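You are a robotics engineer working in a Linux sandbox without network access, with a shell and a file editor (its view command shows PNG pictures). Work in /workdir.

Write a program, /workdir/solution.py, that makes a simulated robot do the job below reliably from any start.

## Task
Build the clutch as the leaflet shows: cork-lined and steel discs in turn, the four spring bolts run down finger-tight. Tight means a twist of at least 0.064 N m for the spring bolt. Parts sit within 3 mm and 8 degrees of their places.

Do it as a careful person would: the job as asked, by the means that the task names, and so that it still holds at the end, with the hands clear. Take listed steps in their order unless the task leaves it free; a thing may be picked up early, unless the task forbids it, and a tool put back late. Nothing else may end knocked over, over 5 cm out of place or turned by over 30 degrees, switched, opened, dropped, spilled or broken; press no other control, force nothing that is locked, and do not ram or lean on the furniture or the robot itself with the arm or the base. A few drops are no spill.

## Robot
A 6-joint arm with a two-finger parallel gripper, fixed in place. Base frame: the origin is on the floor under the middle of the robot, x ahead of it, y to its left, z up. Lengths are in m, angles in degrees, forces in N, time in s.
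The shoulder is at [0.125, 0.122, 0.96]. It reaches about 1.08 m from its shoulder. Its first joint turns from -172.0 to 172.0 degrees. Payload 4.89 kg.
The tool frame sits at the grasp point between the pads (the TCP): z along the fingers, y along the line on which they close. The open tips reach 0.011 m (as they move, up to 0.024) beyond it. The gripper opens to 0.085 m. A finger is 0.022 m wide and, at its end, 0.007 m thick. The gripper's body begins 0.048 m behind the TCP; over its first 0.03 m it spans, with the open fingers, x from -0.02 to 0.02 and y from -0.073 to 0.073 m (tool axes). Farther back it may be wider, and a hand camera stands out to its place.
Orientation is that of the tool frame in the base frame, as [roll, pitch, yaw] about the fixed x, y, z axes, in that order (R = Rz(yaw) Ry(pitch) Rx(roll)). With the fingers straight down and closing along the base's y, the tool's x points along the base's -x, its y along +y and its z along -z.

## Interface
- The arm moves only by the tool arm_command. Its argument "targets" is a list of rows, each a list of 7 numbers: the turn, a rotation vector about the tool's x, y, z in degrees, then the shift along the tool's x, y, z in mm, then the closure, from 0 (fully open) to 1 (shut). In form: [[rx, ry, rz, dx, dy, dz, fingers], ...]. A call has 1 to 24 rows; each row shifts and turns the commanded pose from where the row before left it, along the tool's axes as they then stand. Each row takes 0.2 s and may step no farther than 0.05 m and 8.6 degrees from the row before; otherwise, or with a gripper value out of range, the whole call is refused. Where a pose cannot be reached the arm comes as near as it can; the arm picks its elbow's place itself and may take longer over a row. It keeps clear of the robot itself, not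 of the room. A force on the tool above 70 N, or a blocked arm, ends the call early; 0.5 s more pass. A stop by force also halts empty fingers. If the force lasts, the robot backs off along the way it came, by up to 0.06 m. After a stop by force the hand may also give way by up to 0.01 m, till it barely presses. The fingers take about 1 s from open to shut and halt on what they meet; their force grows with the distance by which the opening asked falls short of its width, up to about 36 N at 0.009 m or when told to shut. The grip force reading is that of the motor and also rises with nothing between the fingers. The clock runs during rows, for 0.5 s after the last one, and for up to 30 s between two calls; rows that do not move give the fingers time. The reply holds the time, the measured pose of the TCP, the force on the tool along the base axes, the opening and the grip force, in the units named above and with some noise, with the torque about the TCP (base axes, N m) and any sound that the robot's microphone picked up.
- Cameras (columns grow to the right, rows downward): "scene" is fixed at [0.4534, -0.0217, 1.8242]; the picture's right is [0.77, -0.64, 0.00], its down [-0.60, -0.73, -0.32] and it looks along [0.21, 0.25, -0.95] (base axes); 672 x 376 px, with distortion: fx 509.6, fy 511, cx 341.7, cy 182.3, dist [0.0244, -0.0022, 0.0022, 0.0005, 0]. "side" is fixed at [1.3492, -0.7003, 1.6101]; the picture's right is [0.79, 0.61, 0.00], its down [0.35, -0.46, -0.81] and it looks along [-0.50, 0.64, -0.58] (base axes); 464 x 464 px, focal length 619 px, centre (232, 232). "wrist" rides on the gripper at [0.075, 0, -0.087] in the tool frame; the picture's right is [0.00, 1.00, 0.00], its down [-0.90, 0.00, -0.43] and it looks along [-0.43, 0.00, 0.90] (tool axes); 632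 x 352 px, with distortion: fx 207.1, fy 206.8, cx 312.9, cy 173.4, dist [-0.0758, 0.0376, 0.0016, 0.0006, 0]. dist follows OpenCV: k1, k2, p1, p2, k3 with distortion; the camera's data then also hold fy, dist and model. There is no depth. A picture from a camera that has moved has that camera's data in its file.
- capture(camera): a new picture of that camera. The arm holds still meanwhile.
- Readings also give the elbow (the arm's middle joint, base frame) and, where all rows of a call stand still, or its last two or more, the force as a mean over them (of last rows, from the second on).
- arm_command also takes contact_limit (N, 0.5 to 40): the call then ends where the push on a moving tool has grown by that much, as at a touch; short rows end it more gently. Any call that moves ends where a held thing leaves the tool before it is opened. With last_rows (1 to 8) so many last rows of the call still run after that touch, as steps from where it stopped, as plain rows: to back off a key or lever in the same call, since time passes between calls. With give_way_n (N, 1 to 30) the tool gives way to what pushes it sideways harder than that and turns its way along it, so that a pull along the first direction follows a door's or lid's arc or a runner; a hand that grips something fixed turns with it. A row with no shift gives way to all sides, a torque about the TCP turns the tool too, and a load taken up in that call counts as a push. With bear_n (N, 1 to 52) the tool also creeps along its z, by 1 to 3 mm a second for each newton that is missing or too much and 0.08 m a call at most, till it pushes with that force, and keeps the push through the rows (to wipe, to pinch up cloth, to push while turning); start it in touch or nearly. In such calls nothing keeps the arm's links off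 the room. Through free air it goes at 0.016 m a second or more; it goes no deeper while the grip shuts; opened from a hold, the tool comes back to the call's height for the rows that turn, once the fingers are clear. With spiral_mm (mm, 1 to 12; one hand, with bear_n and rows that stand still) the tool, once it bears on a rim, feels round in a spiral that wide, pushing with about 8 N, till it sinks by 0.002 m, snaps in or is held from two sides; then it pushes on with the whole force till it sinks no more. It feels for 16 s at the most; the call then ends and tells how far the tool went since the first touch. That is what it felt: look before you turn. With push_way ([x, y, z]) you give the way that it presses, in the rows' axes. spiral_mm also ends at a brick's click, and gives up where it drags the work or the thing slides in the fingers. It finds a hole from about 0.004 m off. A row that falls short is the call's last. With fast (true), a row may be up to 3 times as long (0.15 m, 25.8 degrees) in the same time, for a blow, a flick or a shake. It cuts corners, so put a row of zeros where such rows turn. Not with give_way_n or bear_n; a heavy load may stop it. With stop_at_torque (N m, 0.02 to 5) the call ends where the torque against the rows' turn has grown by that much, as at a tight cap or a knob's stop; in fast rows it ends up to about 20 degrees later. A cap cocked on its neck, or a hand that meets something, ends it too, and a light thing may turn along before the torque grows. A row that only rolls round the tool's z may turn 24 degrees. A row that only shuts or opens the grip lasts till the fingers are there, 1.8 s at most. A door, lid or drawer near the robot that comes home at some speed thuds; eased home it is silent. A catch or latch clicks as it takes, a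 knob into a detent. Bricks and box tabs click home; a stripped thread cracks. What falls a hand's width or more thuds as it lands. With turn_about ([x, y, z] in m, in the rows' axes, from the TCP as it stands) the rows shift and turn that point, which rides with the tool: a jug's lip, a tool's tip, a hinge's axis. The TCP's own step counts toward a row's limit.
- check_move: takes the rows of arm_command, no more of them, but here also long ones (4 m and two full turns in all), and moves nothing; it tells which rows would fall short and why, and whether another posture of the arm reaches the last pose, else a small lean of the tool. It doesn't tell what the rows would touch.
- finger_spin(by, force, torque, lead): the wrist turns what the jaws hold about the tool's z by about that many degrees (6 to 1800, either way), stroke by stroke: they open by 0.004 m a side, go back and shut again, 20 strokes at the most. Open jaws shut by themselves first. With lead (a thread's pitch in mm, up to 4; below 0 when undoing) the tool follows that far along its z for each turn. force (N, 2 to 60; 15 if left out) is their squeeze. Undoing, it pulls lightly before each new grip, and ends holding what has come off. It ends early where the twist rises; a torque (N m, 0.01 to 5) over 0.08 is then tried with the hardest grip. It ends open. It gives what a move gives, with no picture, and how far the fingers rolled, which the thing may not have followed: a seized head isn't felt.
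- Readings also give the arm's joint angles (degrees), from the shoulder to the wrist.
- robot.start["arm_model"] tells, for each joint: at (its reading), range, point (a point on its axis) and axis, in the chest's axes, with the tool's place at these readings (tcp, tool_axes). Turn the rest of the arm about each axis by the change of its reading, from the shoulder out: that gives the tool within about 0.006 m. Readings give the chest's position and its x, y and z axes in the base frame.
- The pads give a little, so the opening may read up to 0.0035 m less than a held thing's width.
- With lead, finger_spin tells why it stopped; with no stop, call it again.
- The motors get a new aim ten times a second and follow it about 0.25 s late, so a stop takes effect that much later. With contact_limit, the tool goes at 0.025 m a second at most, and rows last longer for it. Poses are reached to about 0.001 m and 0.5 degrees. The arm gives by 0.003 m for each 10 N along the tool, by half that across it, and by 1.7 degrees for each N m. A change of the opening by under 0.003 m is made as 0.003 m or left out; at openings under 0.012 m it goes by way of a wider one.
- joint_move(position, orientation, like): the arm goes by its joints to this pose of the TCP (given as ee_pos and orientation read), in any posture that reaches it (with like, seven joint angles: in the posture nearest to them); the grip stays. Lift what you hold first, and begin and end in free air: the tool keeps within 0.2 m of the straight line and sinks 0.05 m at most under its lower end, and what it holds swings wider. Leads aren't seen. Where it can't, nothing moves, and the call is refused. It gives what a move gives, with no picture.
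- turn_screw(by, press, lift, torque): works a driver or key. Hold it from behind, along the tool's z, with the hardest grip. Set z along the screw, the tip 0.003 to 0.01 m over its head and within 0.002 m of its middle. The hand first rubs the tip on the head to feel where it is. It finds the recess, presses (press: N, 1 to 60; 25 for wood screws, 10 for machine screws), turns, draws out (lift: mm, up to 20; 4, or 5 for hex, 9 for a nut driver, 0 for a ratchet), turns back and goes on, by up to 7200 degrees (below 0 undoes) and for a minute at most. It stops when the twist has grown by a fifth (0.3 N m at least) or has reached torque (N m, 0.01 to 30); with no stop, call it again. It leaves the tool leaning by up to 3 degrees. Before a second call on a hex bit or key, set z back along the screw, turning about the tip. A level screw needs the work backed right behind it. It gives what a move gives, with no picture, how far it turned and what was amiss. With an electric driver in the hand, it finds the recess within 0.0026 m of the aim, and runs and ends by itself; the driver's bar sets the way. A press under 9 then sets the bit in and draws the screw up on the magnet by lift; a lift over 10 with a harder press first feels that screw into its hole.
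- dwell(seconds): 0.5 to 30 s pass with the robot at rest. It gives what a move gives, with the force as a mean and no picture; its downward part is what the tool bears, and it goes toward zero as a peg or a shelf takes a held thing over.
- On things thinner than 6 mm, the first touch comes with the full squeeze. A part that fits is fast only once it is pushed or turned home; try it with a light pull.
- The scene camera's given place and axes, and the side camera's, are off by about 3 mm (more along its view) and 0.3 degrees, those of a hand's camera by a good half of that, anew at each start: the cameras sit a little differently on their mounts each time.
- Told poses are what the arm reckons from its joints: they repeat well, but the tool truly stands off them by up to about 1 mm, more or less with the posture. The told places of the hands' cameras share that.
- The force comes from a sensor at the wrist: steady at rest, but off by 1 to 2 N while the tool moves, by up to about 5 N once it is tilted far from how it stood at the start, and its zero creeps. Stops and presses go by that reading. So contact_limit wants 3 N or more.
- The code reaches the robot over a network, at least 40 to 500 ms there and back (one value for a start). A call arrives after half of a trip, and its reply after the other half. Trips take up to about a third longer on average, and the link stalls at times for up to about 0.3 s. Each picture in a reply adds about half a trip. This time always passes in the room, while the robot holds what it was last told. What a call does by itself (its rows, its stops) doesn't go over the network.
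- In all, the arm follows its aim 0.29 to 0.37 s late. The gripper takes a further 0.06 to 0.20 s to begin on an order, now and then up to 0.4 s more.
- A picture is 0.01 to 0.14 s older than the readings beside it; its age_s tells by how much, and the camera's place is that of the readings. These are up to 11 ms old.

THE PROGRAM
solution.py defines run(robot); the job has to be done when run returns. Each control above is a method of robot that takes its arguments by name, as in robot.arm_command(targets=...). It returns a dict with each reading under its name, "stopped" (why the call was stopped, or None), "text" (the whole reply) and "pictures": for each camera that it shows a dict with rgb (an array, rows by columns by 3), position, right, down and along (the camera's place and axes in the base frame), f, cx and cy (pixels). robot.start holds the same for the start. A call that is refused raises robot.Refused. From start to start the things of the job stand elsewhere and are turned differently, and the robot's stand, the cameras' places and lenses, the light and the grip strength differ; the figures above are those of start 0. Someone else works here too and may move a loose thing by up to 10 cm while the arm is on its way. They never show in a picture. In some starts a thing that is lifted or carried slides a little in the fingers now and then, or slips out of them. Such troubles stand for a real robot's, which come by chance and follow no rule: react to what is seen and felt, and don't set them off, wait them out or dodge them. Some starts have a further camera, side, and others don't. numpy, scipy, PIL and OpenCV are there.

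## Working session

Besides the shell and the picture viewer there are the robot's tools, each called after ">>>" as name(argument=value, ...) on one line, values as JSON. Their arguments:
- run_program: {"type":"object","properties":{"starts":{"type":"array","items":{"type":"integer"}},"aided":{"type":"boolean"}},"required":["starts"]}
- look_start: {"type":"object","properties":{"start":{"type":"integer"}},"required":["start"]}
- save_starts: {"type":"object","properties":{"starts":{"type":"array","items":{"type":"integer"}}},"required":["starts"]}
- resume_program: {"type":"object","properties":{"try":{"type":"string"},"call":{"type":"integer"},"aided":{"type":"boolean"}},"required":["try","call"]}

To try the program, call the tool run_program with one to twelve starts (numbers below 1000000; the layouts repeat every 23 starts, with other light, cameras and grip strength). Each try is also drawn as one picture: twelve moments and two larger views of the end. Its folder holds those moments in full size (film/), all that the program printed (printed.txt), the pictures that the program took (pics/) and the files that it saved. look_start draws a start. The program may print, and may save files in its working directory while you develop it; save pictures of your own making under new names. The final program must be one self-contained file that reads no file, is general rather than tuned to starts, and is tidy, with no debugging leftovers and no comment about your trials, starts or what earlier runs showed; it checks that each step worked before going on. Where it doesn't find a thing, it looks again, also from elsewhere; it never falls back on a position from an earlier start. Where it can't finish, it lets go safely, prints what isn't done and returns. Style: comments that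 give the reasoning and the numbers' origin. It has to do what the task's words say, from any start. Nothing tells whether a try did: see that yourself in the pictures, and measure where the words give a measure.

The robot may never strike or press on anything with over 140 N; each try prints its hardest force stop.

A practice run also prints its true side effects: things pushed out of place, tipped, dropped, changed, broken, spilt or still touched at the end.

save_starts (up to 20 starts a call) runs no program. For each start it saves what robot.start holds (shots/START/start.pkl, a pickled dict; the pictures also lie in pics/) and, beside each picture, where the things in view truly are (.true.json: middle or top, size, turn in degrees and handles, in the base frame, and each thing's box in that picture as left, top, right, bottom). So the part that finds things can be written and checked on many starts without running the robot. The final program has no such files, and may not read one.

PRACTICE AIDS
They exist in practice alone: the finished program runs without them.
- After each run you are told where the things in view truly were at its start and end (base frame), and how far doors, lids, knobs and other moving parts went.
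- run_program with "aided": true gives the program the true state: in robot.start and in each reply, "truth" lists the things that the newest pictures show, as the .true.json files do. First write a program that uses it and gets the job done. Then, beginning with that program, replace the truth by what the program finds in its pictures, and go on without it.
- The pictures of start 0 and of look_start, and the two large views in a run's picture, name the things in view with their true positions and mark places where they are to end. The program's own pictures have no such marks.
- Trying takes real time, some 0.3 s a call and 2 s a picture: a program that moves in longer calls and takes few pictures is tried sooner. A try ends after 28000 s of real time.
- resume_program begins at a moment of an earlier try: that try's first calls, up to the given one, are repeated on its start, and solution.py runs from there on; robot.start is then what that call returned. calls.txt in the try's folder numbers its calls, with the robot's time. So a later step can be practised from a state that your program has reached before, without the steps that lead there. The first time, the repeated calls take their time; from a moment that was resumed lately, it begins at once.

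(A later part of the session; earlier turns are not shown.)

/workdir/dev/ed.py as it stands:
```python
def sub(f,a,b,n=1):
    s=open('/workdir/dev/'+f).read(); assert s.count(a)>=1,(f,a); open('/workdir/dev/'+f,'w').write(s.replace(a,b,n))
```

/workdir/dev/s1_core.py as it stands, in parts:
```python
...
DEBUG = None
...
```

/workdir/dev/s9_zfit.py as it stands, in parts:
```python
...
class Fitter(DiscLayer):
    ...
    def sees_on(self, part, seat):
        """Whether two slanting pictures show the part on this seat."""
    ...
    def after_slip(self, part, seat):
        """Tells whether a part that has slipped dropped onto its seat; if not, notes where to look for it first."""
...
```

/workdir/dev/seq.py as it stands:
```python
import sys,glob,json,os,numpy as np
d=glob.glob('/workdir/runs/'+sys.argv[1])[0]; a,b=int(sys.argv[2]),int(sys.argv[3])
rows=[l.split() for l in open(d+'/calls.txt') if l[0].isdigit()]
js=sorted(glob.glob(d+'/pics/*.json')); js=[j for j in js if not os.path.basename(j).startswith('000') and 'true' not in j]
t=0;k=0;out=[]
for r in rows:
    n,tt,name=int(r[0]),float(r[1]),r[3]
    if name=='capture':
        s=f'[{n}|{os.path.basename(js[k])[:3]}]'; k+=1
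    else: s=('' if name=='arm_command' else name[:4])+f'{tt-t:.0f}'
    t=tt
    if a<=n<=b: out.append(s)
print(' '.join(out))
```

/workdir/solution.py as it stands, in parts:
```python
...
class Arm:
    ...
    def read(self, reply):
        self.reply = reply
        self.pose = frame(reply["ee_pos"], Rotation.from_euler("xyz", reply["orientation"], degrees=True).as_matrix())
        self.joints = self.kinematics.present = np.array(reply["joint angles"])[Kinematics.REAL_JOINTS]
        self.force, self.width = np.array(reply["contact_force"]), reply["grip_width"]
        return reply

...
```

View /workdir/v/end078_0.png

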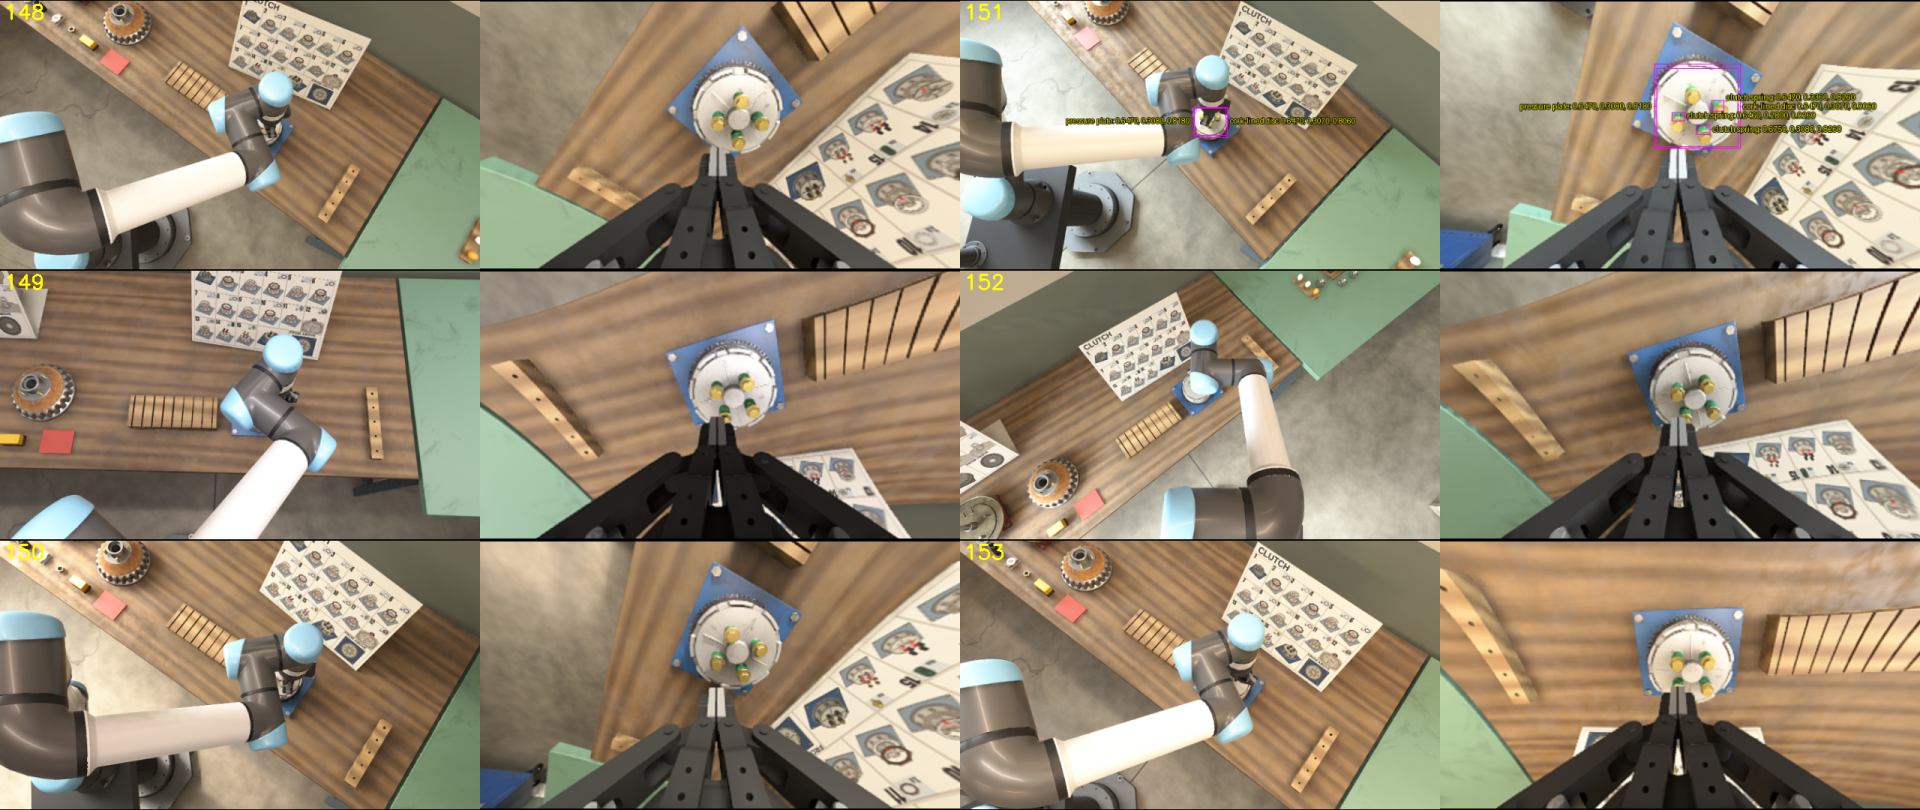

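View /workdir/v/end078_1.png

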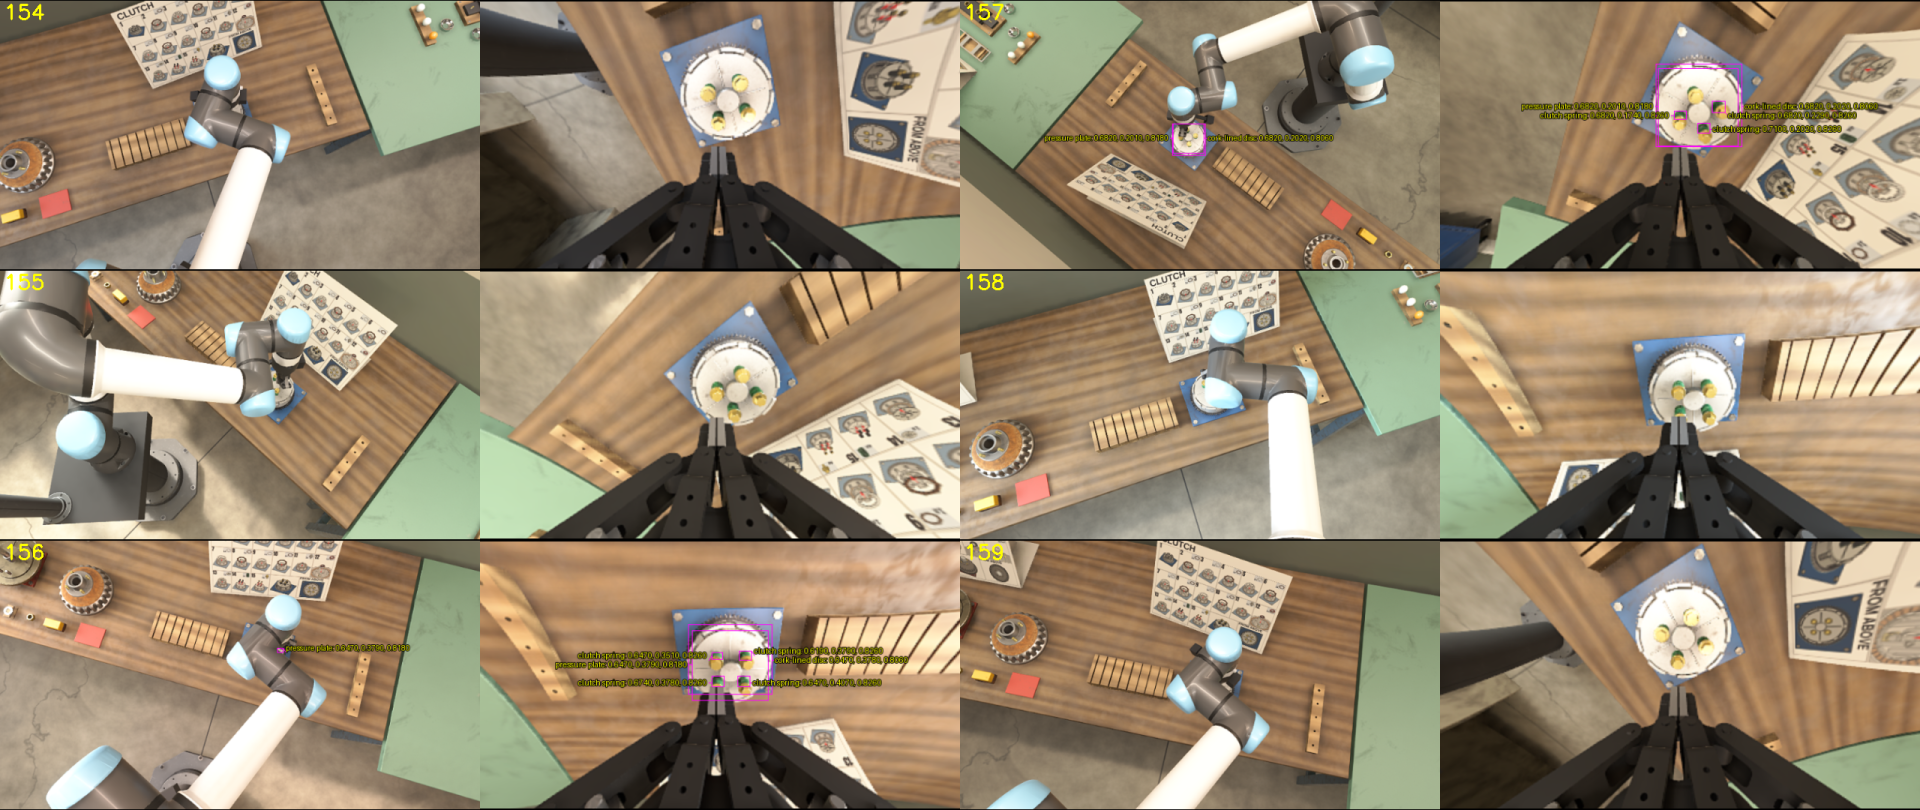

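```bash
cd /workdir; grep -n "Lost" solution.py | head -50; for n in $(seq 148 159); do echo -n "$n scene pics: "; ls runs/078_start$n/pics | grep "scene.png\|side.png" | sort -n | tr '\n' ' ' | sed 's/.png//g'; echo; done
```

```text
29:class Lost(Exception):
1154:            raise Lost("a part has slipped out of the fingers")
1613:        except (GiveUp, Lost, self.robot.Refused):
1956:            except Lost:
2070:            except Lost:
2174:    except (GiveUp, Lost, robot.Refused) as trouble:
148 scene pics: 000_scene 000_side 003_scene 005_side 009_scene 
149 scene pics: 000_scene 000_side 003_scene 005_side 009_scene 
150 scene pics: 000_scene 000_side 003_scene 005_side 009_scene 
151 scene pics: 000_scene 000_side 003_scene 005_side 009_scene 
152 scene pics: 000_scene 000_side 003_scene 005_side 008_scene 
153 scene pics: 000_scene 000_side 003_scene 005_side 009_scene 
154 scene pics: 000_scene 000_side 003_scene 005_side 009_scene 
155 scene pics: 000_scene 000_side 003_scene 005_side 009_scene 
156 scene pics: 000_scene 000_side 003_scene 005_side 009_scene 
157 scene pics: 000_scene 000_side 003_scene 005_side 009_scene 
158 scene pics: 000_scene 000_side 003_scene 005_side 009_scene 
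159 scene pics: 000_scene 000_side 003_scene 005_side 009_scene 
```

```bash
cd /workdir; for n in 153 154; do echo "== $n"; python3 dev/seq.py 078_start$n 1 1100 | sed 's/\[[0-9]*|[0-9]*\]/c/g' | fold -w 220; done
```

```text
== 153
1 1 c c c 6 c c 4 c 6 2 c 10 2 c 3 c 4 c 3 c 2 c 3 c 3 c 3 c 3 6 c 2 c 2 c 2 c 2 c 3 c 2 c 2 c 2 c 24 c 3 c 3 4 2 2 4 7 1 3 2 2 1 2 4 c 4 c 3 5 1 1 5 2 2 2 c 4 c 3 c 3 5 1 1 1 1 1 1 2 2 6 3 1 4 1 2 1 2 4 c 5 c 3 5 1 1 1 
4 2 2 2 c 6 c 3 c 3 4 1 1 2 2 4 7 1 3 2 2 1 2 4 c 4 c 3 4 1 1 5 2 2 2 c 4 c 3 c 3 5 2 2 6 3 1 3 1 2 1 2 4 c 5 c 3 c 3 4 2 2 4 7 1 4 1 2 1 2 4 c 4 c 3 c 3 5 2 2 6 3 1 4 1 2 1 2 4 c 6 c 3 c 3 4 2 2 4 7 1 4 1 2 1 2 4 c 4 c 
3 c 3 5 2 2 6 3 1 4 1 2 1 2 4 c 6 c 3 c 3 4 2 2 4 6 1 4 2 2 1 2 4 c 3 c 3 c 4 c 3 2 c 2 2 1 2 3 1 1 3 1 2 4 c 4 c 4 c 2 2 1 c 2 2 1 2 4 1 1 2 12 1 2 2 1 2 1 1 1 1 1 1 1 1 1 2 3 c 3 c 4 c 3 2 c 2 2 2 2 3 2 1 1 1 3 1 2 4 c
 4 c 2 2 1 c 2 2 1 2 4 1 1 1 1 3 2 2 3 c 2 c 4 c 2 2 1 1 c 2 2 1 2 3 1 2 1 1 3 2 2 5 c 2 c 4 c 2 2 c 2 2 1 2 4 1 3 1 2 5 c 3 c 4 c 2 2 c 2 2 1 2 3 1 1 1 3 2 2 4 c 3 c 4 c 2 5 c 2 2 1 2 6 2 1 2 2 c 3 c 4 c 4 c 2 6 4 c 2 2
 2 2 6 1 1 2 2 7 2 2 1 2 c 2 2 1 2 4 1 1 2 fing6 1 1 1 fing15 1 1 1 fing61 1 1 1 fing61 1 1 1 fing33 1 1 1 fing12 2 1 2 3 1 3 c 3 c 4 c 3 2 c 2 2 1 2 3 2 1 2 2 c 3 c 4 c 4 c 2 5 c 2 2 2 2 6 1 1 1 1 1 3 1 2 2 2 c 2 2 2 2 
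4 1 2 fing12 1 1 1 fing16 1 1 1 fing62 1 1 1 fing61 1 1 1 fing33 1 1 1 fing12 2 1 2 3 2 3 c 3 c 4 c 3 4 1 c 2 2 2 2 6 2 2 1 2 6 2 c 3 c 4 c 4 c 1 5 c 2 2 2 2 6 1 1 3 2 2 2 2 c 2 2 2 2 5 1 2 7 fing12 1 1 1 fing16 1 1 1 fi
ng61 1 1 1 fing61 1 1 1 fing25 1 1 1 fing12 2 1 2 4 1 4 c 3 c 4 c 3 2 c 2 2 1 2 4 2 2 2 2 c 3 c 4 c 4 c 2 4 c 2 2 2 2 6 2 1 3 2 2 1 2 c 2 2 2 2 4 1 1 1 1 1 1 2 fing12 1 1 1 fing16 1 1 1 fing60 1 1 1 fing60 1 1 1 fing33 1
 1 1 fing12 2 1 2 4 2 3
== 154
1 2 c c c 5 c c 5 c 6 2 c 11 2 c 3 c 4 c 3 c 2 c 3 c 3 c 3 c 3 5 c 3 c 3 c 2 c 2 c 3 c 3 c 2 c 2 c 2 c 22 c 3 c 3 4 2 2 4 8 1 2 4 2 3 2 2 5 c 5 c 3 5 2 6 2 2 2 c 4 c 3 c 3 5 2 2 2 6 3 1 4 2 3 1 2 5 c 5 c 3 5 2 2 5 2 2 2 
c 6 c 3 c 3 4 3 2 4 7 1 4 2 2 2 2 5 c 5 c 3 5 2 2 5 2 2 2 c 4 c 3 c 3 5 2 2 6 3 1 4 2 2 2 2 5 c 6 c 3 c 3 4 2 2 2 4 7 1 4 2 2 2 2 5 c 4 c 3 c 3 5 2 2 2 2 2 2 c 5 c 3 c 3 c 3 5 2 2 4 3 4 1 2 4 2 2 2 3 5 c 5 c 3 5 6 6 6 6 
2 1 4 c 5 c 3 5 6 6 6 4 2 1 5 c 6 c 3 c 3 4 2 2 4 7 1 4 2 3 2 2 5 c 4 c 3 c 3 5 2 2 3 2 2 3 c 5 c 4 c 3 c 3 5 2 2 6 3 1 4 1 3 2 2 5 c 6 c 3 c 3 4 2 2 2 3 2 4 6 1 1 4 2 2 2 2 5 c 4 c 4 c 7 1 c 3 2 2 2 4 5 4 c 4 c 3 c 4 c 
4 6 1 c 2 c 2 c 3 c 2 c 3 c 3 c 3 c 3 c 2 c 18 1 c 4 c 5 c 4 2 c 3 2 2 2 4 2 2 2 2 c 4 c 4 c 5 c 2 6 c 3 2 2 2 6 2 2 2 2 2 3 2 2 1 2 c 3 2 2 2 4 2 3 2 2 5 c 2 c 5 c 2 2 1 2 2 c 3 2 2 2 3 2 2 2 2 2 1 2 12 2 2 2 2 1 2 2 2 
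1 2 2 2 1 2 2 3 4 c 4 c 5 c 3 2 c 3 2 2 2 4 2 4 2 2 4 c 4 c 4 c 2 2 c 3 2 2 2 5 1 4 2 2 3 c 4 c 4 c 2 2 c 3 2 2 2 3 1 4 2 2 4 c 5 c 5 c 2 2 c 3 2 1 2 3 5 3 c 5 c 4 c 4 c 6 2 c 4 c 3 6 1 c 2 c 3 c 3 c 3 c 3 c 3 c 3 c 2 c 
2 c 11 c 6 2 c 5 c 3 2 c 3 2 2 2 6 2 1 2 1 2 4 1 2 6 2 c 4 c 4 c 2 3 2 c 3 2 1 2 5 1 1 3 2 2 5 c 4 c 4 c 3 3 c 3 2 2 2 5 2 1 2 2 c 4 c 4 c 4 c 2 4 c 3 2 2 2 6 2 2 2 18 2 2 3 2 2 6 c 4 c 5 c 3 4 c 3 2 2 2 4 2 2 2 2 c 4 c 
5 c 4 c 2 6 3 c 3 2 2 2 6 2 1 2 2 3 2 2 1 2 1 c 3 2 2 2 4 2 2 2 2 2 2 fing6 1 1 1 fing15 1 1 1 fing63 1 1 1 fing63 1 1 1 fing34 1 1 1 fing13 2 1 2 4 2 4 c 6 2 c 4 c 4 5 c 3 2 2 2 3 2 2 2 6 2 c 4 c 4 c 2 4 c 3 2 2 2 6 2 2
 2 2 6 2 c 4 c 4 c 5 c 2 4 c 3 2 2 2 7 3 c 4 c 5 c 3 3 c 3 2 2 2 3 2 2 2 2 c 4 c 5 c 5 c 2 4 c 3 2 2 2 6 2 1 3 2 2 2 2 c 3 2 2 2 4 2 2 1 2 2 fing13 1 1 1 fing15 1 1 1 fing62 1 1 1 fing63 1 1 1 fing25 1 1 1 fing13 2 1 2 4
 2 5 c 4 c 5 c 5 3 2 c 3 2 2 2 6 2 2 2 2 6 c 4 c 4 c 5 c 2 6 c 3 2 2 2 5 1 3 2 2 2 2 c 3 2 2 2 5 2 1 2 2 2 fing6 1 1 1 fing17 1 1 1 fing64 1 1 1 fing63 1 1 1 fing26 1 1 1 fing12 2 1 2 4 2 4 c 4 c 4 c 4 6 2 c 3 2 2 2 6 2 
2 2 2 3 c 4 c 5 c 4 c 2 6 c 3 2 2 2 5 1 2 2 1 2 7 2 2 1 2 c 3 2 2 2 4 1 2 1 2 2 2 7 2 4 c 2 2 3 2 2 3 c 4 c 5 c 4 2 c 3 2 2 2 4 1 2 2 2 2 fing6 1 1 1 fing9 1 1 1 fing63 1 1 1 fing63 1 1 1 fing25 1 1 1 fing13 2 1 2 4 2 3
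```

```bash
cd /workdir; sed -n 1135,1165p solution.py; echo ...; sed -n 1895,2176p solution.py
```

```text
            arm.line(poses[np.argmax(np.minimum(rooms, 0.02) - 0.02 * sizes)], step=8 * MM, contact_limit=8)

    def travel(self, goal, margin=25 * MM):
        for _ in range(2):
            self.get_free()
            way = self.plan(self.arm.aim, goal, margin)
            if way is None:
                break
            stopped = self.arm.glide(way + [goal])
            self.check_grip()
            if not stopped and np.linalg.norm((self.arm.pose - goal)[:3, 3]) < 5 * MM:
                return
            self.arm.anchor()
        joints = self.kinematics.solve(goal, margin=0.0)
        self.shunned += [] if joints is None or np.abs(joints - self.arm.joints).max() < 7 else [joints]
        raise Balked("the arm finds no way to a pose that it needs")

    def check_grip(self):
        if self.arm.holding and self.arm.width < 1 * MM:
            raise Lost("a part has slipped out of the fingers")

    def by_ease(self, poses, opening, margin=10 * MM, solids=None, load=NO_LOAD):
        """The poses that leave the margin, first those that the joints reach with least turning."""
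        solids = self.solids() if solids is None else solids
        reachable = [(pose, joints) for pose in poses if (joints := self.kinematics.solve(pose)) is not None]
        reachable.sort(key=lambda entry: np.linalg.norm((entry[1] - self.arm.joints) * (1, 1, 1, 1, 1, 0.5)))
        return (pose for pose, _ in reachable if self.room([pose], opening, solids, load) > margin)

    def travel_above(self, poses, height, margin):
        """Goes to that height above the first of these poses to which there is a way, and returns that pose."""
        self.get_free()
...
        arm.settle(above, lambda now: sideways(now, goal), 0.4 * MM)
        arm.line(goal, step=2 * MM, contact_limit=12)
        arm.line(above, step=10 * MM)

    def shuffle(self, kind, pose):
        """Slides and turns a disc that lies on top with both fingertips, till its tabs or teeth find their slots."""
        arm = self.arm
        spin, doubt = (wrap(azimuth(pose[:3, 0]), kind.period), 3) if kind is CORK else (0, 17)  # teeth hardly show on the hub
        top = self.kit @ frame(pose[:3, 3] + kind.thickness / 2 * UP)
        tools = [pads_at(top @ turn(UP, azimuth(pose[:3, 3]) + side), FULL_OPENING) for side in (0, 180, 30, -30, 150, -150)]
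        tools = [tool for tool in tools if self.kinematics.solve(tool, margin=5 + doubt + abs(spin)) is not None]
        tool = self.travel_above(self.by_ease(tools, FULL_OPENING, 3 * MM, self.solids(but=self.basket)), 0.03, 10 * MM)
        if arm.line(moved(tool, -7 * MM * UP), step=2 * MM, contact_limit=4):
            pressing = inverse(top) @ moved(arm.aim, -2 * MM * UP)  # the arm's give turns 2 mm into some 5 N
            centred = self.kit @ shift(z=pose[2, 3] + kind.thickness / 2) @ turn(UP, -spin)
            way = straight(top, centred, 1.5 * MM, 1.5)
            way += [centred @ turn(UP, twist) for twist in (*range(doubt), *range(doubt, -doubt, -1))]
            way += [centred @ frame(step) @ turn(UP, twist) for twist, step in zip(
                np.linspace(-doubt, doubt, 18 + doubt), itertools.cycle(circle(1.5 * MM, 6)))]
            arm.send([top @ pressing] + [step @ pressing for step in way], contact_limit=20)
        arm.line(moved(arm.aim, 0.035 * UP), step=10 * MM)

    def see_basket(self, index):
        self.arm.open_to(FULL_OPENING)
        middle, front = apply(self.kit, (0, 0, HUB_TOP)), azimuth(-self.kit[:3, 1])
        views = []
        for distance, side, slant in ((0.16, 0, 0), (0.17, 90, 25)):
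            views += filter(None, [self.look(middle, distance, front + side, slant, leeway=90)])
            pose, seated = disc_in_basket(views, self.kit, index) if views else (None, False)
            if seated:
                break
        return pose, seated

    def seat(self, index):
        """Works a disc that is on the basket down to its seat; returns whether it is there, and else its pose if seen."""
        for _ in range(9):
            pose, seated = self.see_basket(index)
            if seated or pose is None or np.linalg.norm(pose[:2, 3]) > 15 * MM:
                break
            if tilt_of(pose) < 7 and pose[2, 3] > HUB_TOP - 2 * MM:
                self.shuffle(PACK[index], pose)
            else:
                self.press_rim(pose, seat_height(index))
        return seated, None if pose is None else self.kit @ pose

    def lay_disc(self, index):
        kind, pose, misses = PACK[index], None, 0
        slot = max((slot for slot in self.racked if (slot > 0) == (kind is STEEL)), key=abs)
        for attempt in range(8):
            if pose is None:  # a disc that slips early drops back into its slot
                pose = self.in_slot(kind, slot, (-25, 25), attempt > 0)
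            if pose is None and misses < 2:  # sunlight can blot out the face that it falls on
                pose = self.in_slot(kind, slot, (-130, 130), attempt > 0)
            if pose is None:  # one not yet touched is felt for where the survey of the rack showed it
                pose = self.find_stray(kind) if attempt else self.slot_pose(kind, slot)
            try:
                grip = self.take_disc(kind, pose, misses)
                if grip is None:
                    pose, misses = None, misses + 1
                    continue
                self.lay_in(kind, grip)
            except Lost:
                self.recover()
            seated, pose = self.seat(index)
            if seated:
                return
        raise GiveUp(f"the {kind.name} will not go onto its seat")


# ---------------------------------------------------------------- fitting the small parts

TWIST = 0.11  # N m: finger-tight, and well over the 0.064 asked for in spite of the sensor's noise


class Fitter(DiscLayer):
    """Fits the push piece, the bearing, the plate, the springs and the bolts."""

    @staticmethod
    def turned_every_way(pose, part):
        return [pose @ turn(UP, yaw) for yaw in range(0, 360, part.period or 15)]

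    def stands(self, part, near):
        """Frames in which the part can stand: with its stem in a hole of the block, or on the bare bench."""
        if not part.stem:
            return [level(spot) for spot in self.free_spots(part, near)[:4]]
        holes = apply(self.block, BLOCK_HOLES[[2, 1, 3] if part is BOLT else [4, 0]])
        return [level(hole - part.stem * UP) for hole in holes]

    def confirm_stand(self, part, stand):
        """The stand as measured from above, or None if its hole is not there or not of the stem's size."""
        if not part.stem:
            return stand
        hole = apply(stand, (0, 0, part.stem))
        views = (self.look(hole, 0.15, self.toward_robot(hole), slant, leeway=180) for slant in (3, 15, 30))
        view = next(filter(None, views), None)  # at the end of its reach the arm can only look aslant
        if view is None:
            return None
        fits = [find_bore(view, hole, 5 * MM, radius=radius, rim=8 * MM) for radius in (2.75 * MM, 3.75 * MM)]
        (point, match), (_, other) = fits if part is BOLT else fits[::-1]
        return level(point - part.stem * UP) if match > max(other, 0.8) else None

    def park(self, stand):
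        """Stands the held part there and returns it; what will not stand there is laid on the bench."""
        part = self.held.part
        if stand is None or not self.insert(self.turned_every_way(stand, part), part.stem):
            self.put_down()
            return None
        self.let_go()
        self.loose.append(Thing(part, stand))
        return self.loose[-1]

    def stand_up(self, thing):
        """Stands a lying part up; returns it if it stands. One that cannot be taken by its head is laid out first."""
        part, tried = thing.part, False
        for stand in self.stands(part, thing.middle):
            seats = self.turned_every_way(stand, part)
            grasp = self.roomiest(self.head_grasps(thing), thing, lambda tool: self.can_place(thing, tool, seats, part.stem))
            if grasp is not None:
                stand, tried = self.confirm_stand(part, stand), True
                if stand is not None:
                    return self.park(stand) if self.take(thing, *grasp) else None
        if tried:
            self.block = find_block(self.overview(), self.kit)[0]
        else:
            self.bring_out(thing)
        return None

    def sees_on(self, part, seat):
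        """Whether two slanting pictures show the part on this seat."""
        middle, front = part.middle(seat), azimuth(-self.kit[:3, 1])
        self.arm.open_to(FULL_OPENING)
        views = [view for side in (-45, 45) if (view := self.look(middle, 0.16, front + side, 30, leeway=45))]
        if not views:
            return False
        images = [part.images(view, self.kit) for view in views]
        pose, match = part.fit(views, images, level(seat[:3, 3], azimuth(seat[:3, 0])), np.eye(4), 2 * MM, 2.0, count=48, rounds=5)
        return match > 0.3 and sideways(pose, seat) < 2.5 * MM

    def after_slip(self, part, seat):
        """Tells whether a part that has slipped dropped onto its seat; if not, notes where to look for it first."""
        off = sideways(self.arm.pose @ self.held.pose, seat)
        self.recover()
        if off < 5 * MM and self.sees_on(part, seat):
            return True
        self.loose.append(Thing(part, self.taken.pose))  # most often it drops back to where it was
        return False

    def bring_to(self, part, seat, depth):
        """Brings a part of this kind to its seat; tells whether the fingers now hold it there."""
        seats = self.turned_every_way(seat, part)
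        thing = self.find(part)
        if thing.misses == 2:  # laid down anew, it may be easier to take
            self.haul(thing)
            return False
        thing = thing if thing.upright else self.stand_up(thing)
        if thing is None:
            return False
        grasp = self.roomiest(self.head_grasps(thing), thing, lambda tool: self.can_place(thing, tool, seats, depth))
        if grasp is None:
            self.haul(thing)
        elif self.take(thing, *grasp):
            if self.insert(seats, depth):
                return True
            stands = (self.confirm_stand(part, stand) for stand in self.stands(part, thing.middle))
            self.park(next((stand for stand in stands if stand is not None), None))
        return False

    def fit(self, part, place, height, depth, finish=None):
        """Fits one part: sets it on at this height, going in by `depth`, and then has `finish` drive it home."""
        seat = self.kit @ shift(*place[:2], height)
        for _ in range(12):
            try:
                done = self.bring_to(part, seat, depth)
                if done:
                    self.let_go() if part is not BOLT else self.forget_load()
            except Lost:
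                done = self.after_slip(part, seat)
            except Balked as trouble:
                done = False
                self.withdraw()
            home = (finish(seat) if finish else seat) if done else None
            if home is not None:
                self.fitted.append(Thing(part, home))
                self.wanted[part] -= 1
                return
        raise GiveUp(f"the {part.name} will not go into its place")

    def press_bearing(self, seat):
        """The bearing is a push fit: two fingertips astride the pin press it home, the arm's give setting the force."""
        arm, opening = self.arm, 14 * MM
        tools = [pads_at(self.kit @ level((0, 0, BEARING_SEAT + BEARING.length), yaw), opening) for yaw in range(0, 360, 90)]
        arm.open_to(opening)
        home = self.travel_above(self.by_ease(tools, opening, 0.0, []), 18 * MM, 5 * MM)
        above = moved(home, 18 * MM * UP)
        arm.settle(above, lambda pose: sideways(pose, home), 0.4 * MM)
        rest = arm.force[2]
        arm.line(moved(home, -3 * MM * UP), step=3 * MM, contact_limit=4)
        for _ in range(14):  # 2.5 mm more is some 7 N more; a push fit takes 45 N at most
            short, force = (arm.pose - home)[2, 3], arm.force[2] - rest
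            if force > (30 if short < 1.5 * MM else 46) or arm.send([moved(arm.aim, -2.5 * MM * UP)] * 2):
                break
        arm.line(moved(above, 0.015 * UP), step=8 * MM)
        if short > 2.5 * MM:
            raise GiveUp("the release bearing will not go home")
        return self.kit @ shift(z=BEARING_SEAT) if short > -3 * MM else None

    def head_height(self, seat):
        """Feels with the shut fingertips how far a bolt stands above this seat."""
        arm = self.arm
        tight = pads_at(level(apply(seat, (0, 0, BOLT.length)), azimuth(arm.aim[:3, 0])), 0)
        arm.line(moved(tight, 16 * MM * UP), step=8 * MM)
        arm.open_to(0)
        arm.line(moved(tight, -5 * MM * UP), step=1.5 * MM, contact_limit=4)
        proud = (arm.pose - tight)[2, 3]
        arm.line(moved(tight, 16 * MM * UP), step=8 * MM)
        return proud

    def approach_head(self, point):
        """Lowers the open fingers round a head, their tips to this point, turned as before or by whole flats from that."""
        arm = self.arm
        arm.open_to(BOLT.width + 8 * MM)
        tools = [pads_at(level(point, azimuth(arm.aim[:3, 0]) + yaw), BOLT.width) for yaw in range(0, 360, 60)]
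        tool = next(self.by_ease(tools, BOLT.width, 0.0), tools[0])
        arm.glide(self.swing(arm.aim, moved(tool, (arm.aim - tool)[2, 3] * UP)) or [])
        arm.line(tool, step=3 * MM, contact_limit=5)

    def run_down(self, seat):
        """Spins the bolt down till the twist rises, and feels whether its head is down as well.

        Till its thread takes, the bolt only stands in the hole: a long stroke can lever it out, and the hand, which
        gives way while it spins, can creep off its head. So the first spins are short, and the hand is set anew for each.
        """
        arm, proud = self.arm, BOLT_START - BOLT_SEAT
        tight = seat @ shift(z=-proud)
        for _ in range(3):
            stops = 0
            for angle in (30, 120) + (1800,) * 6:
                if abs(arm.width - BOLT.width) > 3 * MM:
                    self.approach_head(apply(tight, (0, 0, BOLT.grip + 0.5 * MM + proud)))
                reply = arm.read(self.robot.finger_spin(by=angle, torque=TWIST, lead=BOLT_PITCH / MM))
                arm.anchor()
                arm.closure = 1 - arm.width / FULL_OPENING
                proud = max(proud - BOLT_PITCH * reply["fingers rolled"] / 360, 0)
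                stops = stops + 1 if "twist" in (reply["stopped"] or "") else 0
                if stops == 2 or arm.width < 5 * MM:  # a second stop at the same twist shows that the first was no passing jerk
                    break
            arm.line(moved(arm.aim, 0.016 * UP), step=8 * MM)
            proud = self.head_height(tight)
            if proud < -3.5 * MM:
                return None
            if stops == 2 and proud < 2 * MM:
                return tight
        raise GiveUp("a spring bolt will not run down")


# ---------------------------------------------------------------- the job

def steps(fitter):
    """The leaflet's steps, each with its name. The bolts are run down crosswise."""
    plan = [(f"disc {index + 1} of the pack ({kind.name})", fitter.lay_disc, (index,)) for index, kind in enumerate(PACK)]
    plan += [("the push piece", fitter.fit, (PUSH_PIECE, (0, 0), PIECE_SEAT, PUSH_PIECE.stem)),
             ("the release bearing", fitter.fit, (BEARING, (0, 0), BEARING_SEAT + 7.5 * MM, 4 * MM, fitter.press_bearing)),
             ("the pressure plate", fitter.fit, (PLATE, (0, 0), PLATE_SEAT, POST_TOP - PLATE_SEAT))]
    plan += [(f"spring {n + 1}", fitter.fit, (SPRING, post, SPRING_SEAT, POST_TOP - SPRING_SEAT)) for n, post in enumerate(POSTS)]
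    plan += [(f"spring bolt {n + 1}", fitter.fit, (BOLT, post, BOLT_START, 3 * MM, fitter.run_down))
             for n, post in enumerate(POSTS[[0, 2, 1, 3]])]
    return plan


def run(robot):
    fitter = Fitter(robot)
    remaining = steps(fitter)
    try:
        fitter.survey()
        while remaining:
            _, step, arguments = remaining[0]
            step(*arguments)
            remaining.pop(0)
        print("The clutch is built and its four bolts are tight.")
    except (GiveUp, Lost, robot.Refused) as trouble:
        print(f"Stopped, because {trouble}. Not done: {', '.join(name for name, _, _ in remaining)}.")
    fitter.withdraw()
```

```bash
cd /workdir; python3 -m pyflakes solution.py 2>&1 | head -5; python3 - <<'E'
import ast,re,collections
src=open('solution.py').read(); t=ast.parse(src)
for f in ast.walk(t):
    if isinstance(f,ast.FunctionDef):
        st=collections.Counter(); ld=collections.Counter()
        for n in ast.walk(f):
            if isinstance(n,ast.Name): (st if isinstance(n.ctx,ast.Store) else ld)[n.id]+=1
            if isinstance(n,ast.ExceptHandler) and n.name: st[n.name]+=1
        for a in f.args.args: st[a.arg]+=1
        un=[k for k in st if not ld[k] and k not in('_','self')]
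        if un: print(f.lineno,f.name,un)
words=collections.Counter(re.findall(r'[A-Za-z_]\w*',src))
for n in ast.walk(t):
    if isinstance(n,(ast.FunctionDef,ast.ClassDef)) and words[n.name]<2: print('unused def',n.name)
for n in t.body:
    if isinstance(n,ast.Assign):
        for x in ast.walk(n):
            if isinstance(x,ast.Name) and isinstance(x.ctx,ast.Store) and words[x.id]<2: print('unused const',x.id)
    if isinstance(n,(ast.Import,ast.ImportFrom)):
        for a in n.names:
            if words[a.asname or a.name]<2: print('unused import',a.name)
E
grep -n "def recover" -A32 solution.py; grep -n "def take(" -A48 solution.py; cat dev/final.sh; grep -n "DEBUG" dev/s*.py | head -70
```

```text
python3.13: No module named pyflakes
496 green ['blue', 'light']
500 gold ['light']
504 red ['blue', 'light']
508 grey ['light']
512 tan ['light']
516 wooden ['light']
2062 fit ['trouble']
2082 press_bearing ['seat']
1544:    def recover(self):
1545-        """After a slip: draws the fingers clear of wherever the part has come to rest."""
1546-        self.forget_load()
1547-        self.arm.line(self.raised(self.arm.aim, max(self.arm.aim[2, 3] + 0.03, self.bench + 0.19)), step=15 * MM, contact_limit=15)
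1548-
1549-    def placings(self, part, hold, poses, depth):
1550-        """The tool poses that lower a part held so by `depth` to one of these poses, with room for the opened fingers."""
1551-        tools = [pose @ inverse(hold) for pose in poses]
1552-        tools = [tool for tool in tools if self.kinematics.solve(moved(tool, (depth + part.berth) * UP)) is not None]
1553-        return itertools.chain(*(self.by_ease(tools, part.width + 9 * MM, margin) for margin in (5 * MM, 1 * MM)))
1554-
1555-    def can_place(self, thing, tool, poses, depth):
1556-        return next(self.placings(thing.part, self.hold_of(thing, tool), poses, depth), None) is not None
1557-
1558-    def insert(self, seats, depth):
1559-        """Lowers the held part to one of these poses, going `depth` into or over something; tells whether it got there.
1560-
1561-        A part that has slid a little in the fingers touches down early, and the spiral finds a hole that it misses.
1562-        """
1563-        arm, part, hold = self.arm, self.held.part, self.held.pose
1564-        goal = self.travel_above(self.placings(part, hold, seats, depth), depth + part.berth, part.berth)
1565-        above, enough = moved(goal, (depth + 9 * MM) * UP), max(depth / 2, 1.5 * MM)
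1566-        touched = arm.line(above, step=5 * MM, contact_limit=4)
1567-        if not touched:
1568-            arm.settle(above, lambda pose: sideways(pose @ hold, goal @ hold), 0.3 * MM)
1569-            self.check_grip()
1570-            touched = arm.line(moved(goal, -5 * MM * UP), step=3 * MM, contact_limit=4)
1571-        self.check_grip()
1572-        if touched and (arm.pose - goal)[2, 3] > depth + 8 * MM:  # it has turned in the fingers and may hang any way
1573-            pads = np.array([0, 0, tip_reach(part.width) - 5 * MM])
1574-            self.load = np.r_[pads, np.linalg.norm(self.load[:, :3] - pads, axis=1).max()][None]
1575-        elif touched and depth and (arm.pose - goal)[2, 3] > enough:
1576-            arm.send([arm.aim] * 2, bear_n=10, push_way=(-arm.aim[2, :3]).tolist(), spiral_mm=3)
1509:    def take(self, thing, tool, width, opening, slack=4.5 * MM):
1510-        """Closes the fingers on the thing and lifts it; tells whether they hold it, at most `slack` under its width."""
1511-        arm, start = self.arm, tool @ shift(z=-0.035)
1512-        arm.open_to(opening)
1513-        self.travel(start)
1514-        arm.settle(start, lambda pose: np.abs((inverse(tool) @ pose @ shift(z=0.035))[:2, 3]).max(), 0.5 * MM)
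1515-        view = self.capture(with_hand=True)
1516-        there = thing.part.evidence(thing.pose[None], [view], [thing.part.images(view, self.kit)])[0]
1517-        stopped = there < 0.12 or arm.line(tool, step=6 * MM, contact_limit=4)  # someone may have moved it meanwhile
1518-        if not stopped:
1519-            arm.open_to(0)
1520-        hold = self.hold_of(thing, arm.pose)
1521-        gripped = not stopped and -slack < arm.width - width < 3 * MM  # a hexagon is 2 mm wider across its corners
1522-        if not gripped or arm.line(moved(arm.aim, 6 * MM * UP), step=3 * MM, contact_limit=12):  # what is fixed does not come up
1523-            thing.misses += 1
1524-            arm.open_to(opening)
1525-            arm.line(start, step=8 * MM, contact_limit=15)
1526-            return False
1527-        self.loose.remove(thing)
1528-        self.taken, self.held, arm.holding = thing, Thing(thing.part, hold), True
1529-        points = apply(hold, thing.part.surface[::3])
1530-        self.load = np.column_stack([points, np.full(len(points), 1 * MM)])
1531-        arm.line(moved(arm.aim, (thing.part.berth + 6 * MM) * UP), step=8 * MM)
1532-        self.check_grip()
1533-        return True
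1534-
1535-    def let_go(self, gap=4 * MM, back=0.035):
1536-        arm = self.arm
1537-        arm.open_to(arm.width + 2 * gap + 1 * MM)
1538-        self.forget_load()
1539-        arm.line(arm.aim @ shift(z=-back), step=8 * MM)
1540-
1541-    def forget_load(self):
1542-        self.held, self.load, self.arm.holding = None, NO_LOAD, False
1543-
1544-    def recover(self):
1545-        """After a slip: draws the fingers clear of wherever the part has come to rest."""
1546-        self.forget_load()
1547-        self.arm.line(self.raised(self.arm.aim, max(self.arm.aim[2, 3] + 0.03, self.bench + 0.19)), step=15 * MM, contact_limit=15)
1548-
1549-    def placings(self, part, hold, poses, depth):
1550-        """The tool poses that lower a part held so by `depth` to one of these poses, with room for the opened fingers."""
1551-        tools = [pose @ inverse(hold) for pose in poses]
1552-        tools = [tool for tool in tools if self.kinematics.solve(moved(tool, (depth + part.berth) * UP)) is not None]
1553-        return itertools.chain(*(self.by_ease(tools, part.width + 9 * MM, margin) for margin in (5 * MM, 1 * MM)))
1554-
1555-    def can_place(self, thing, tool, poses, depth):
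1556-        return next(self.placings(thing.part, self.hold_of(thing, tool), poses, depth), None) is not None
1557-
#!/bin/bash
cd /workdir/dev; cat s[0-9]*_*.py | grep -v -E '^\s*if DEBUG|^DEBUG = None' > ../solution.py; python3 -m py_compile ../solution.py && wc -l ../solution.py; grep -n "DEBUG\|self.note" ../solution.py
dev/s1_core.py:17:DEBUG = None
dev/s4_discs.py:180:        if DEBUG: DEBUG('  wedge', round(float(at_wedge), 2))
dev/s4_discs.py:181:    if DEBUG: DEBUG('  ring', np.round([at_home, *[f[1] for f in fits], lining(home), lining(pose)], 2))
dev/s6_move.py:112:        if DEBUG: DEBUG('get free', arm.joints, rooms.max())
dev/s6_move.py:128:        if DEBUG: DEBUG('BALKED', way is None, joints, self.arm.joints)
dev/s7_survey.py:178:            if DEBUG: DEBUG(part.name, [(round(float(t.match), 2), *(apply(inverse(self.kit), t.middle) * 1000).round().astype(int).tolist(), round(np.degrees(np.arccos(np.clip(t.pose[2, 2], -1, 1))))) for t in tried])
dev/s8_handle.py:39:        if DEBUG: DEBUG('inspect', thing.part.name, np.round(each, 2), (apply(inverse(self.kit), seen.middle) * 1000).round(1), round(seen.pose[2, 2], 2))
dev/s8_handle.py:64:        if DEBUG: DEBUG('top', part.name, [(round(float(t.match), 2), *(apply(inverse(self.kit), t.middle) * 1000).round().astype(int).tolist(), round(float(t.pose[2, 2]), 1)) for t in sorted(fits,key=lambda t:-t.match)[:3]], round(float(max(t.match for t in fits)), 2))
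dev/s8_handle.py:145:        if DEBUG: DEBUG('take', thing.part.name, 'there', round(there, 2), stopped, 'width', round(width * 1000, 1), arm.width, 'err', (as_six(inverse(tool) @ arm.pose) * 1000).round(1))
dev/s8_handle.py:198:        if DEBUG: DEBUG('insert', self.held.part.name, bool(touched), ((((arm.pose - goal) @ hold)[:3, 3]) * 1000).round(1), arm.force)
dev/s8_handle.py:206:            if DEBUG: DEBUG(' spiral', ((((arm.pose - goal) @ hold)[:3, 3]) * 1000).round(1), arm.force)
dev/s8_handle.py:264:        if DEBUG: DEBUG('haul', np.round(self.kit[:3, :3].T @ grasp[0][:3, 2], 2))
dev/s9_discs.py:50:        if DEBUG: DEBUG('rack', slot, round(float(match), 2), (off * [1e3, 1e3, 1e3, 57, 57, 57]).round(1))
dev/s9_discs.py:86:            if DEBUG: DEBUG('stray', np.round([fit[0] for fit in fits], 2))
dev/s9_discs.py:94:                if DEBUG: DEBUG(' close', round(float(match), 2), (apply(inverse(self.kit), pose[:3, 3]) * 1000).round(1), round(tilt_of(pose)))
dev/s9_discs.py:125:                if DEBUG: DEBUG('drag', aside, lean, ((arm.pose - tool)[:3, 3] * 1000).round(1))
dev/s9_discs.py:128:                if DEBUG: DEBUG(' dragged', arm.reply['stopped'], arm.force)
dev/s9_discs.py:156:        if DEBUG: DEBUG('take', grip.by_faces, round(tool[2, 2], 2), arm.width, (off * 1000).round(1))
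dev/s9_discs.py:206:        if DEBUG: DEBUG('dip', round(azimuth(self.kit[:3, :3].T @ (goal @ hold)[:3, 0])), round((arm.pose - goal)[2, 3] * 1000, 1))
dev/s9_discs.py:228:        if DEBUG: DEBUG('press', round(toward), round((arm.pose - goal)[2, 3] * 1000, 1))
dev/s9_discs.py:247:        if DEBUG: DEBUG('shuffle', round(spin, 1), arm.reply['stopped'], round((arm.pose - tool)[2, 3] * 1000, 1), arm.force)
dev/s9_discs.py:259:        if DEBUG: DEBUG('see', seated, *([] if pose is None else [(pose[:3, 3] * 1000).round(1), round(tilt_of(pose)), round(azimuth(-pose[:3, 2] * np.sign(pose[2, 2])))]))
dev/s9_discs.py:260:        if DEBUG: self.note(None)
dev/s9_discs.py:292:                if DEBUG: DEBUG('LOST')
dev/s9_zfit.py:33:        if DEBUG: DEBUG('hole', np.round([match, other], 2))
dev/s9_zfit.py:71:        if DEBUG: DEBUG('sees', part.name, round(float(match), 2), round(sideways(pose, seat) * 1000, 1)); self.note(part)
dev/s9_zfit.py:112:                if DEBUG: DEBUG('LOST', self.arm.reply['time'], (apply(inverse(self.kit), self.arm.pose[:3, 3]) * 1000).round())
dev/s9_zfit.py:115:                if DEBUG: DEBUG('balked', trouble)
dev/s9_zfit.py:122:                if DEBUG: self.sees_on(part, home)
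dev/s9_zfit.py:140:        if DEBUG: DEBUG('pressed', round(short * 1000, 1), round(force))
dev/s9_zfit.py:184:                if DEBUG: DEBUG(' spin', reply["fingers rolled"], ((arm.pose - pads_at(tight @ shift(z=BOLT.grip + 0.5 * MM + proud), BOLT.width))[:3, 3] * 1000).round(1), arm.width, reply["stopped"])
dev/s9_zfit.py:189:            if DEBUG: DEBUG(' head', round(proud * 1000, 1))
```

```bash
cd /workdir; grep -n "recover(" dev/s*.py; grep -n "def withdraw" -A16 solution.py; sed -n 104,128p dev/s9_zfit.py; cat dev/ed.py; grep -n "left the tool\|holding" solution.py | head -20
```

```text
dev/s8_handle.py:170:    def recover(self):
dev/s8_handle.py:243:        self.recover()
dev/s9_discs.py:293:                self.recover()
dev/s9_zfit.py:77:        self.recover()
1608:    def withdraw(self):
1609-        """Sets down what is still held, and lifts the hand clear of the work."""
1610-        try:
1611-            if self.held is not None:
1612-                self.put_down()
1613-        except (GiveUp, Lost, self.robot.Refused):
1614-            print("A part could not be set down properly.")
1615-        self.recover()
1616-
1617-    def haul(self, thing):
1618-        """Moves a part out of a tight or distant place, taken from any side on which the fingers have room."""
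1619-        part, most = thing.part, FULL_OPENING / 2 - 8 * MM
1620-        points = apply(thing.pose, part.surface[np.linalg.norm(part.surface[:, :2], axis=1) < most])
1621-        low, high, _ = max((step for step in part.steps if step[2] < most), key=lambda step: step[2])
1622-        widest, floor, grasps = apply(thing.pose, (0, 0, (low + high) / 2)), points[:, 2].min(), []
1623-        for lean, yaw, aside, higher in itertools.product((0, 15, 30, 45, 55), range(0, 360, 15), (0, 6, -6), (1.5, 4)):
1624-            across = (points - widest) @ heading(yaw + 90)
        """Fits one part: sets it on at this height, going in by `depth`, and then has `finish` drive it home."""
        seat = self.kit @ shift(*place[:2], height)
        for _ in range(12):
            try:
                done = self.bring_to(part, seat, depth)
                if done:
                    self.let_go() if part is not BOLT else self.forget_load()
            except Lost:
                if DEBUG: DEBUG('LOST', self.arm.reply['time'], (apply(inverse(self.kit), self.arm.pose[:3, 3]) * 1000).round())
                done = self.after_slip(part, seat)
            except Balked as trouble:
                if DEBUG: DEBUG('balked', trouble)
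                done = False
                self.withdraw()
            home = (finish(seat) if finish else seat) if done else None
            if home is not None:
                self.fitted.append(Thing(part, home))
                self.wanted[part] -= 1
                if DEBUG: self.sees_on(part, home)
                return
        raise GiveUp(f"the {part.name} will not go into its place")

    def press_bearing(self, seat):
        """The bearing is a push fit: two fingertips astride the pin press it home, the arm's give setting the force."""
        arm, opening = self.arm, 14 * MM
def sub(f,a,b,n=1):
    s=open('/workdir/dev/'+f).read(); assert s.count(a)>=1,(f,a); open('/workdir/dev/'+f,'w').write(s.replace(a,b,n))
275:        self.holding = False
324:        if "left the tool" in (stopped or "") and not self.holding:  # what the fingertips pressed on counts as held
1153:        if self.arm.holding and self.arm.width < 1 * MM:
1528:        self.taken, self.held, arm.holding = thing, Thing(thing.part, hold), True
1542:        self.held, self.load, self.arm.holding = None, NO_LOAD, False
1831:        self.held, arm.holding = Thing(kind, inverse(grip.tool @ frame(off * (1, 0, 1)))), True
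```

```bash
cd /workdir/dev; python3 - <<'E'
from ed import sub
sub('s9_zfit.py','''                done = self.after_slip(part, seat)
            except Balked as trouble:
                if DEBUG: DEBUG('balked', trouble)
''','''                print(f"The {part.name} has slipped out of the fingers.")
                done = self.after_slip(part, seat)
            except Balked:
                if DEBUG: DEBUG('balked')
''')
sub('s9_zfit.py','''                if DEBUG: self.sees_on(part, home)
                return
''','''                if DEBUG: self.sees_on(part, home)
                return
            if done:
                print(f"The {part.name} has not stayed in its place.")
''')
sub('s9_discs.py','''                if DEBUG: DEBUG('LOST')
''','''                if DEBUG: DEBUG('LOST')
                print(f"The {kind.name} has slipped out of the fingers.")
''')
sub('s8_handle.py','"""After a slip: draws the fingers clear of wherever the part has come to rest."""','"""Draws the empty fingers clear of wherever a part has come to rest."""')
E
./final.sh; cd ..; diff dev/final_078.py.txt solution.py; md5sum solution.py; cp solution.py dev/final_079.py.txt; grep -n "DiscKind(\|Part(" solution.py | head; df -h /workdir | tail -1
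```

```text
2180 ../solution.py
1545c1545
<         """After a slip: draws the fingers clear of wherever the part has come to rest."""
---
>         """Draws the empty fingers clear of wherever a part has come to rest."""
1956a1957
>                 print(f"The {kind.name} has slipped out of the fingers.")
2070a2072
>                 print(f"The {part.name} has slipped out of the fingers.")
2072c2074
<             except Balked as trouble:
---
>             except Balked:
2079a2082,2083
>             if done:
>                 print(f"The {part.name} has not stayed in its place.")
f118476e85f2ed440716e8133d0af231  solution.py
808:CORK = DiscKind("cork-lined disc", 3 * MM, 45 * MM, 64 * MM, tan, 45, 22.5, rack_end=-1, weights=(1, 1, 0.35), outline=[
811:STEEL = DiscKind("steel disc", 2 * MM, 41 * MM, DISC_RADIUS, grey, 30, 0, rack_end=1, weights=(0, 1, 1), outline=[
976:PUSH_PIECE = Part("push piece", grey, [(0, 15.5, 3.4), (15.5, 19.5, 11), (19.5, 30.5, 6)], grip=21)
977:BEARING = Part("release bearing", red, [(0, 9, 12)], grip=2.5, coloured=[(9, 9), (0, 9)],
979:PLATE = Part("pressure plate", grey, [(0, 5, 57.7), (5, 20, 15.5)], grip=10, coloured=[(5, 20), (5, 40), (5, 52)],
981:SPRING = Part("spring", green, [(0, 26, 8.3)], grip=14, marks=[(0, 0, z, 5.8) for z in (0, 26)])
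982:BOLT = Part("spring bolt", gold, [(0, 16, 2.4), (16, 18, 9), (18, 27, 6)], grip=19.2)
/dev/vda        252G   18G   65G  22% /
```

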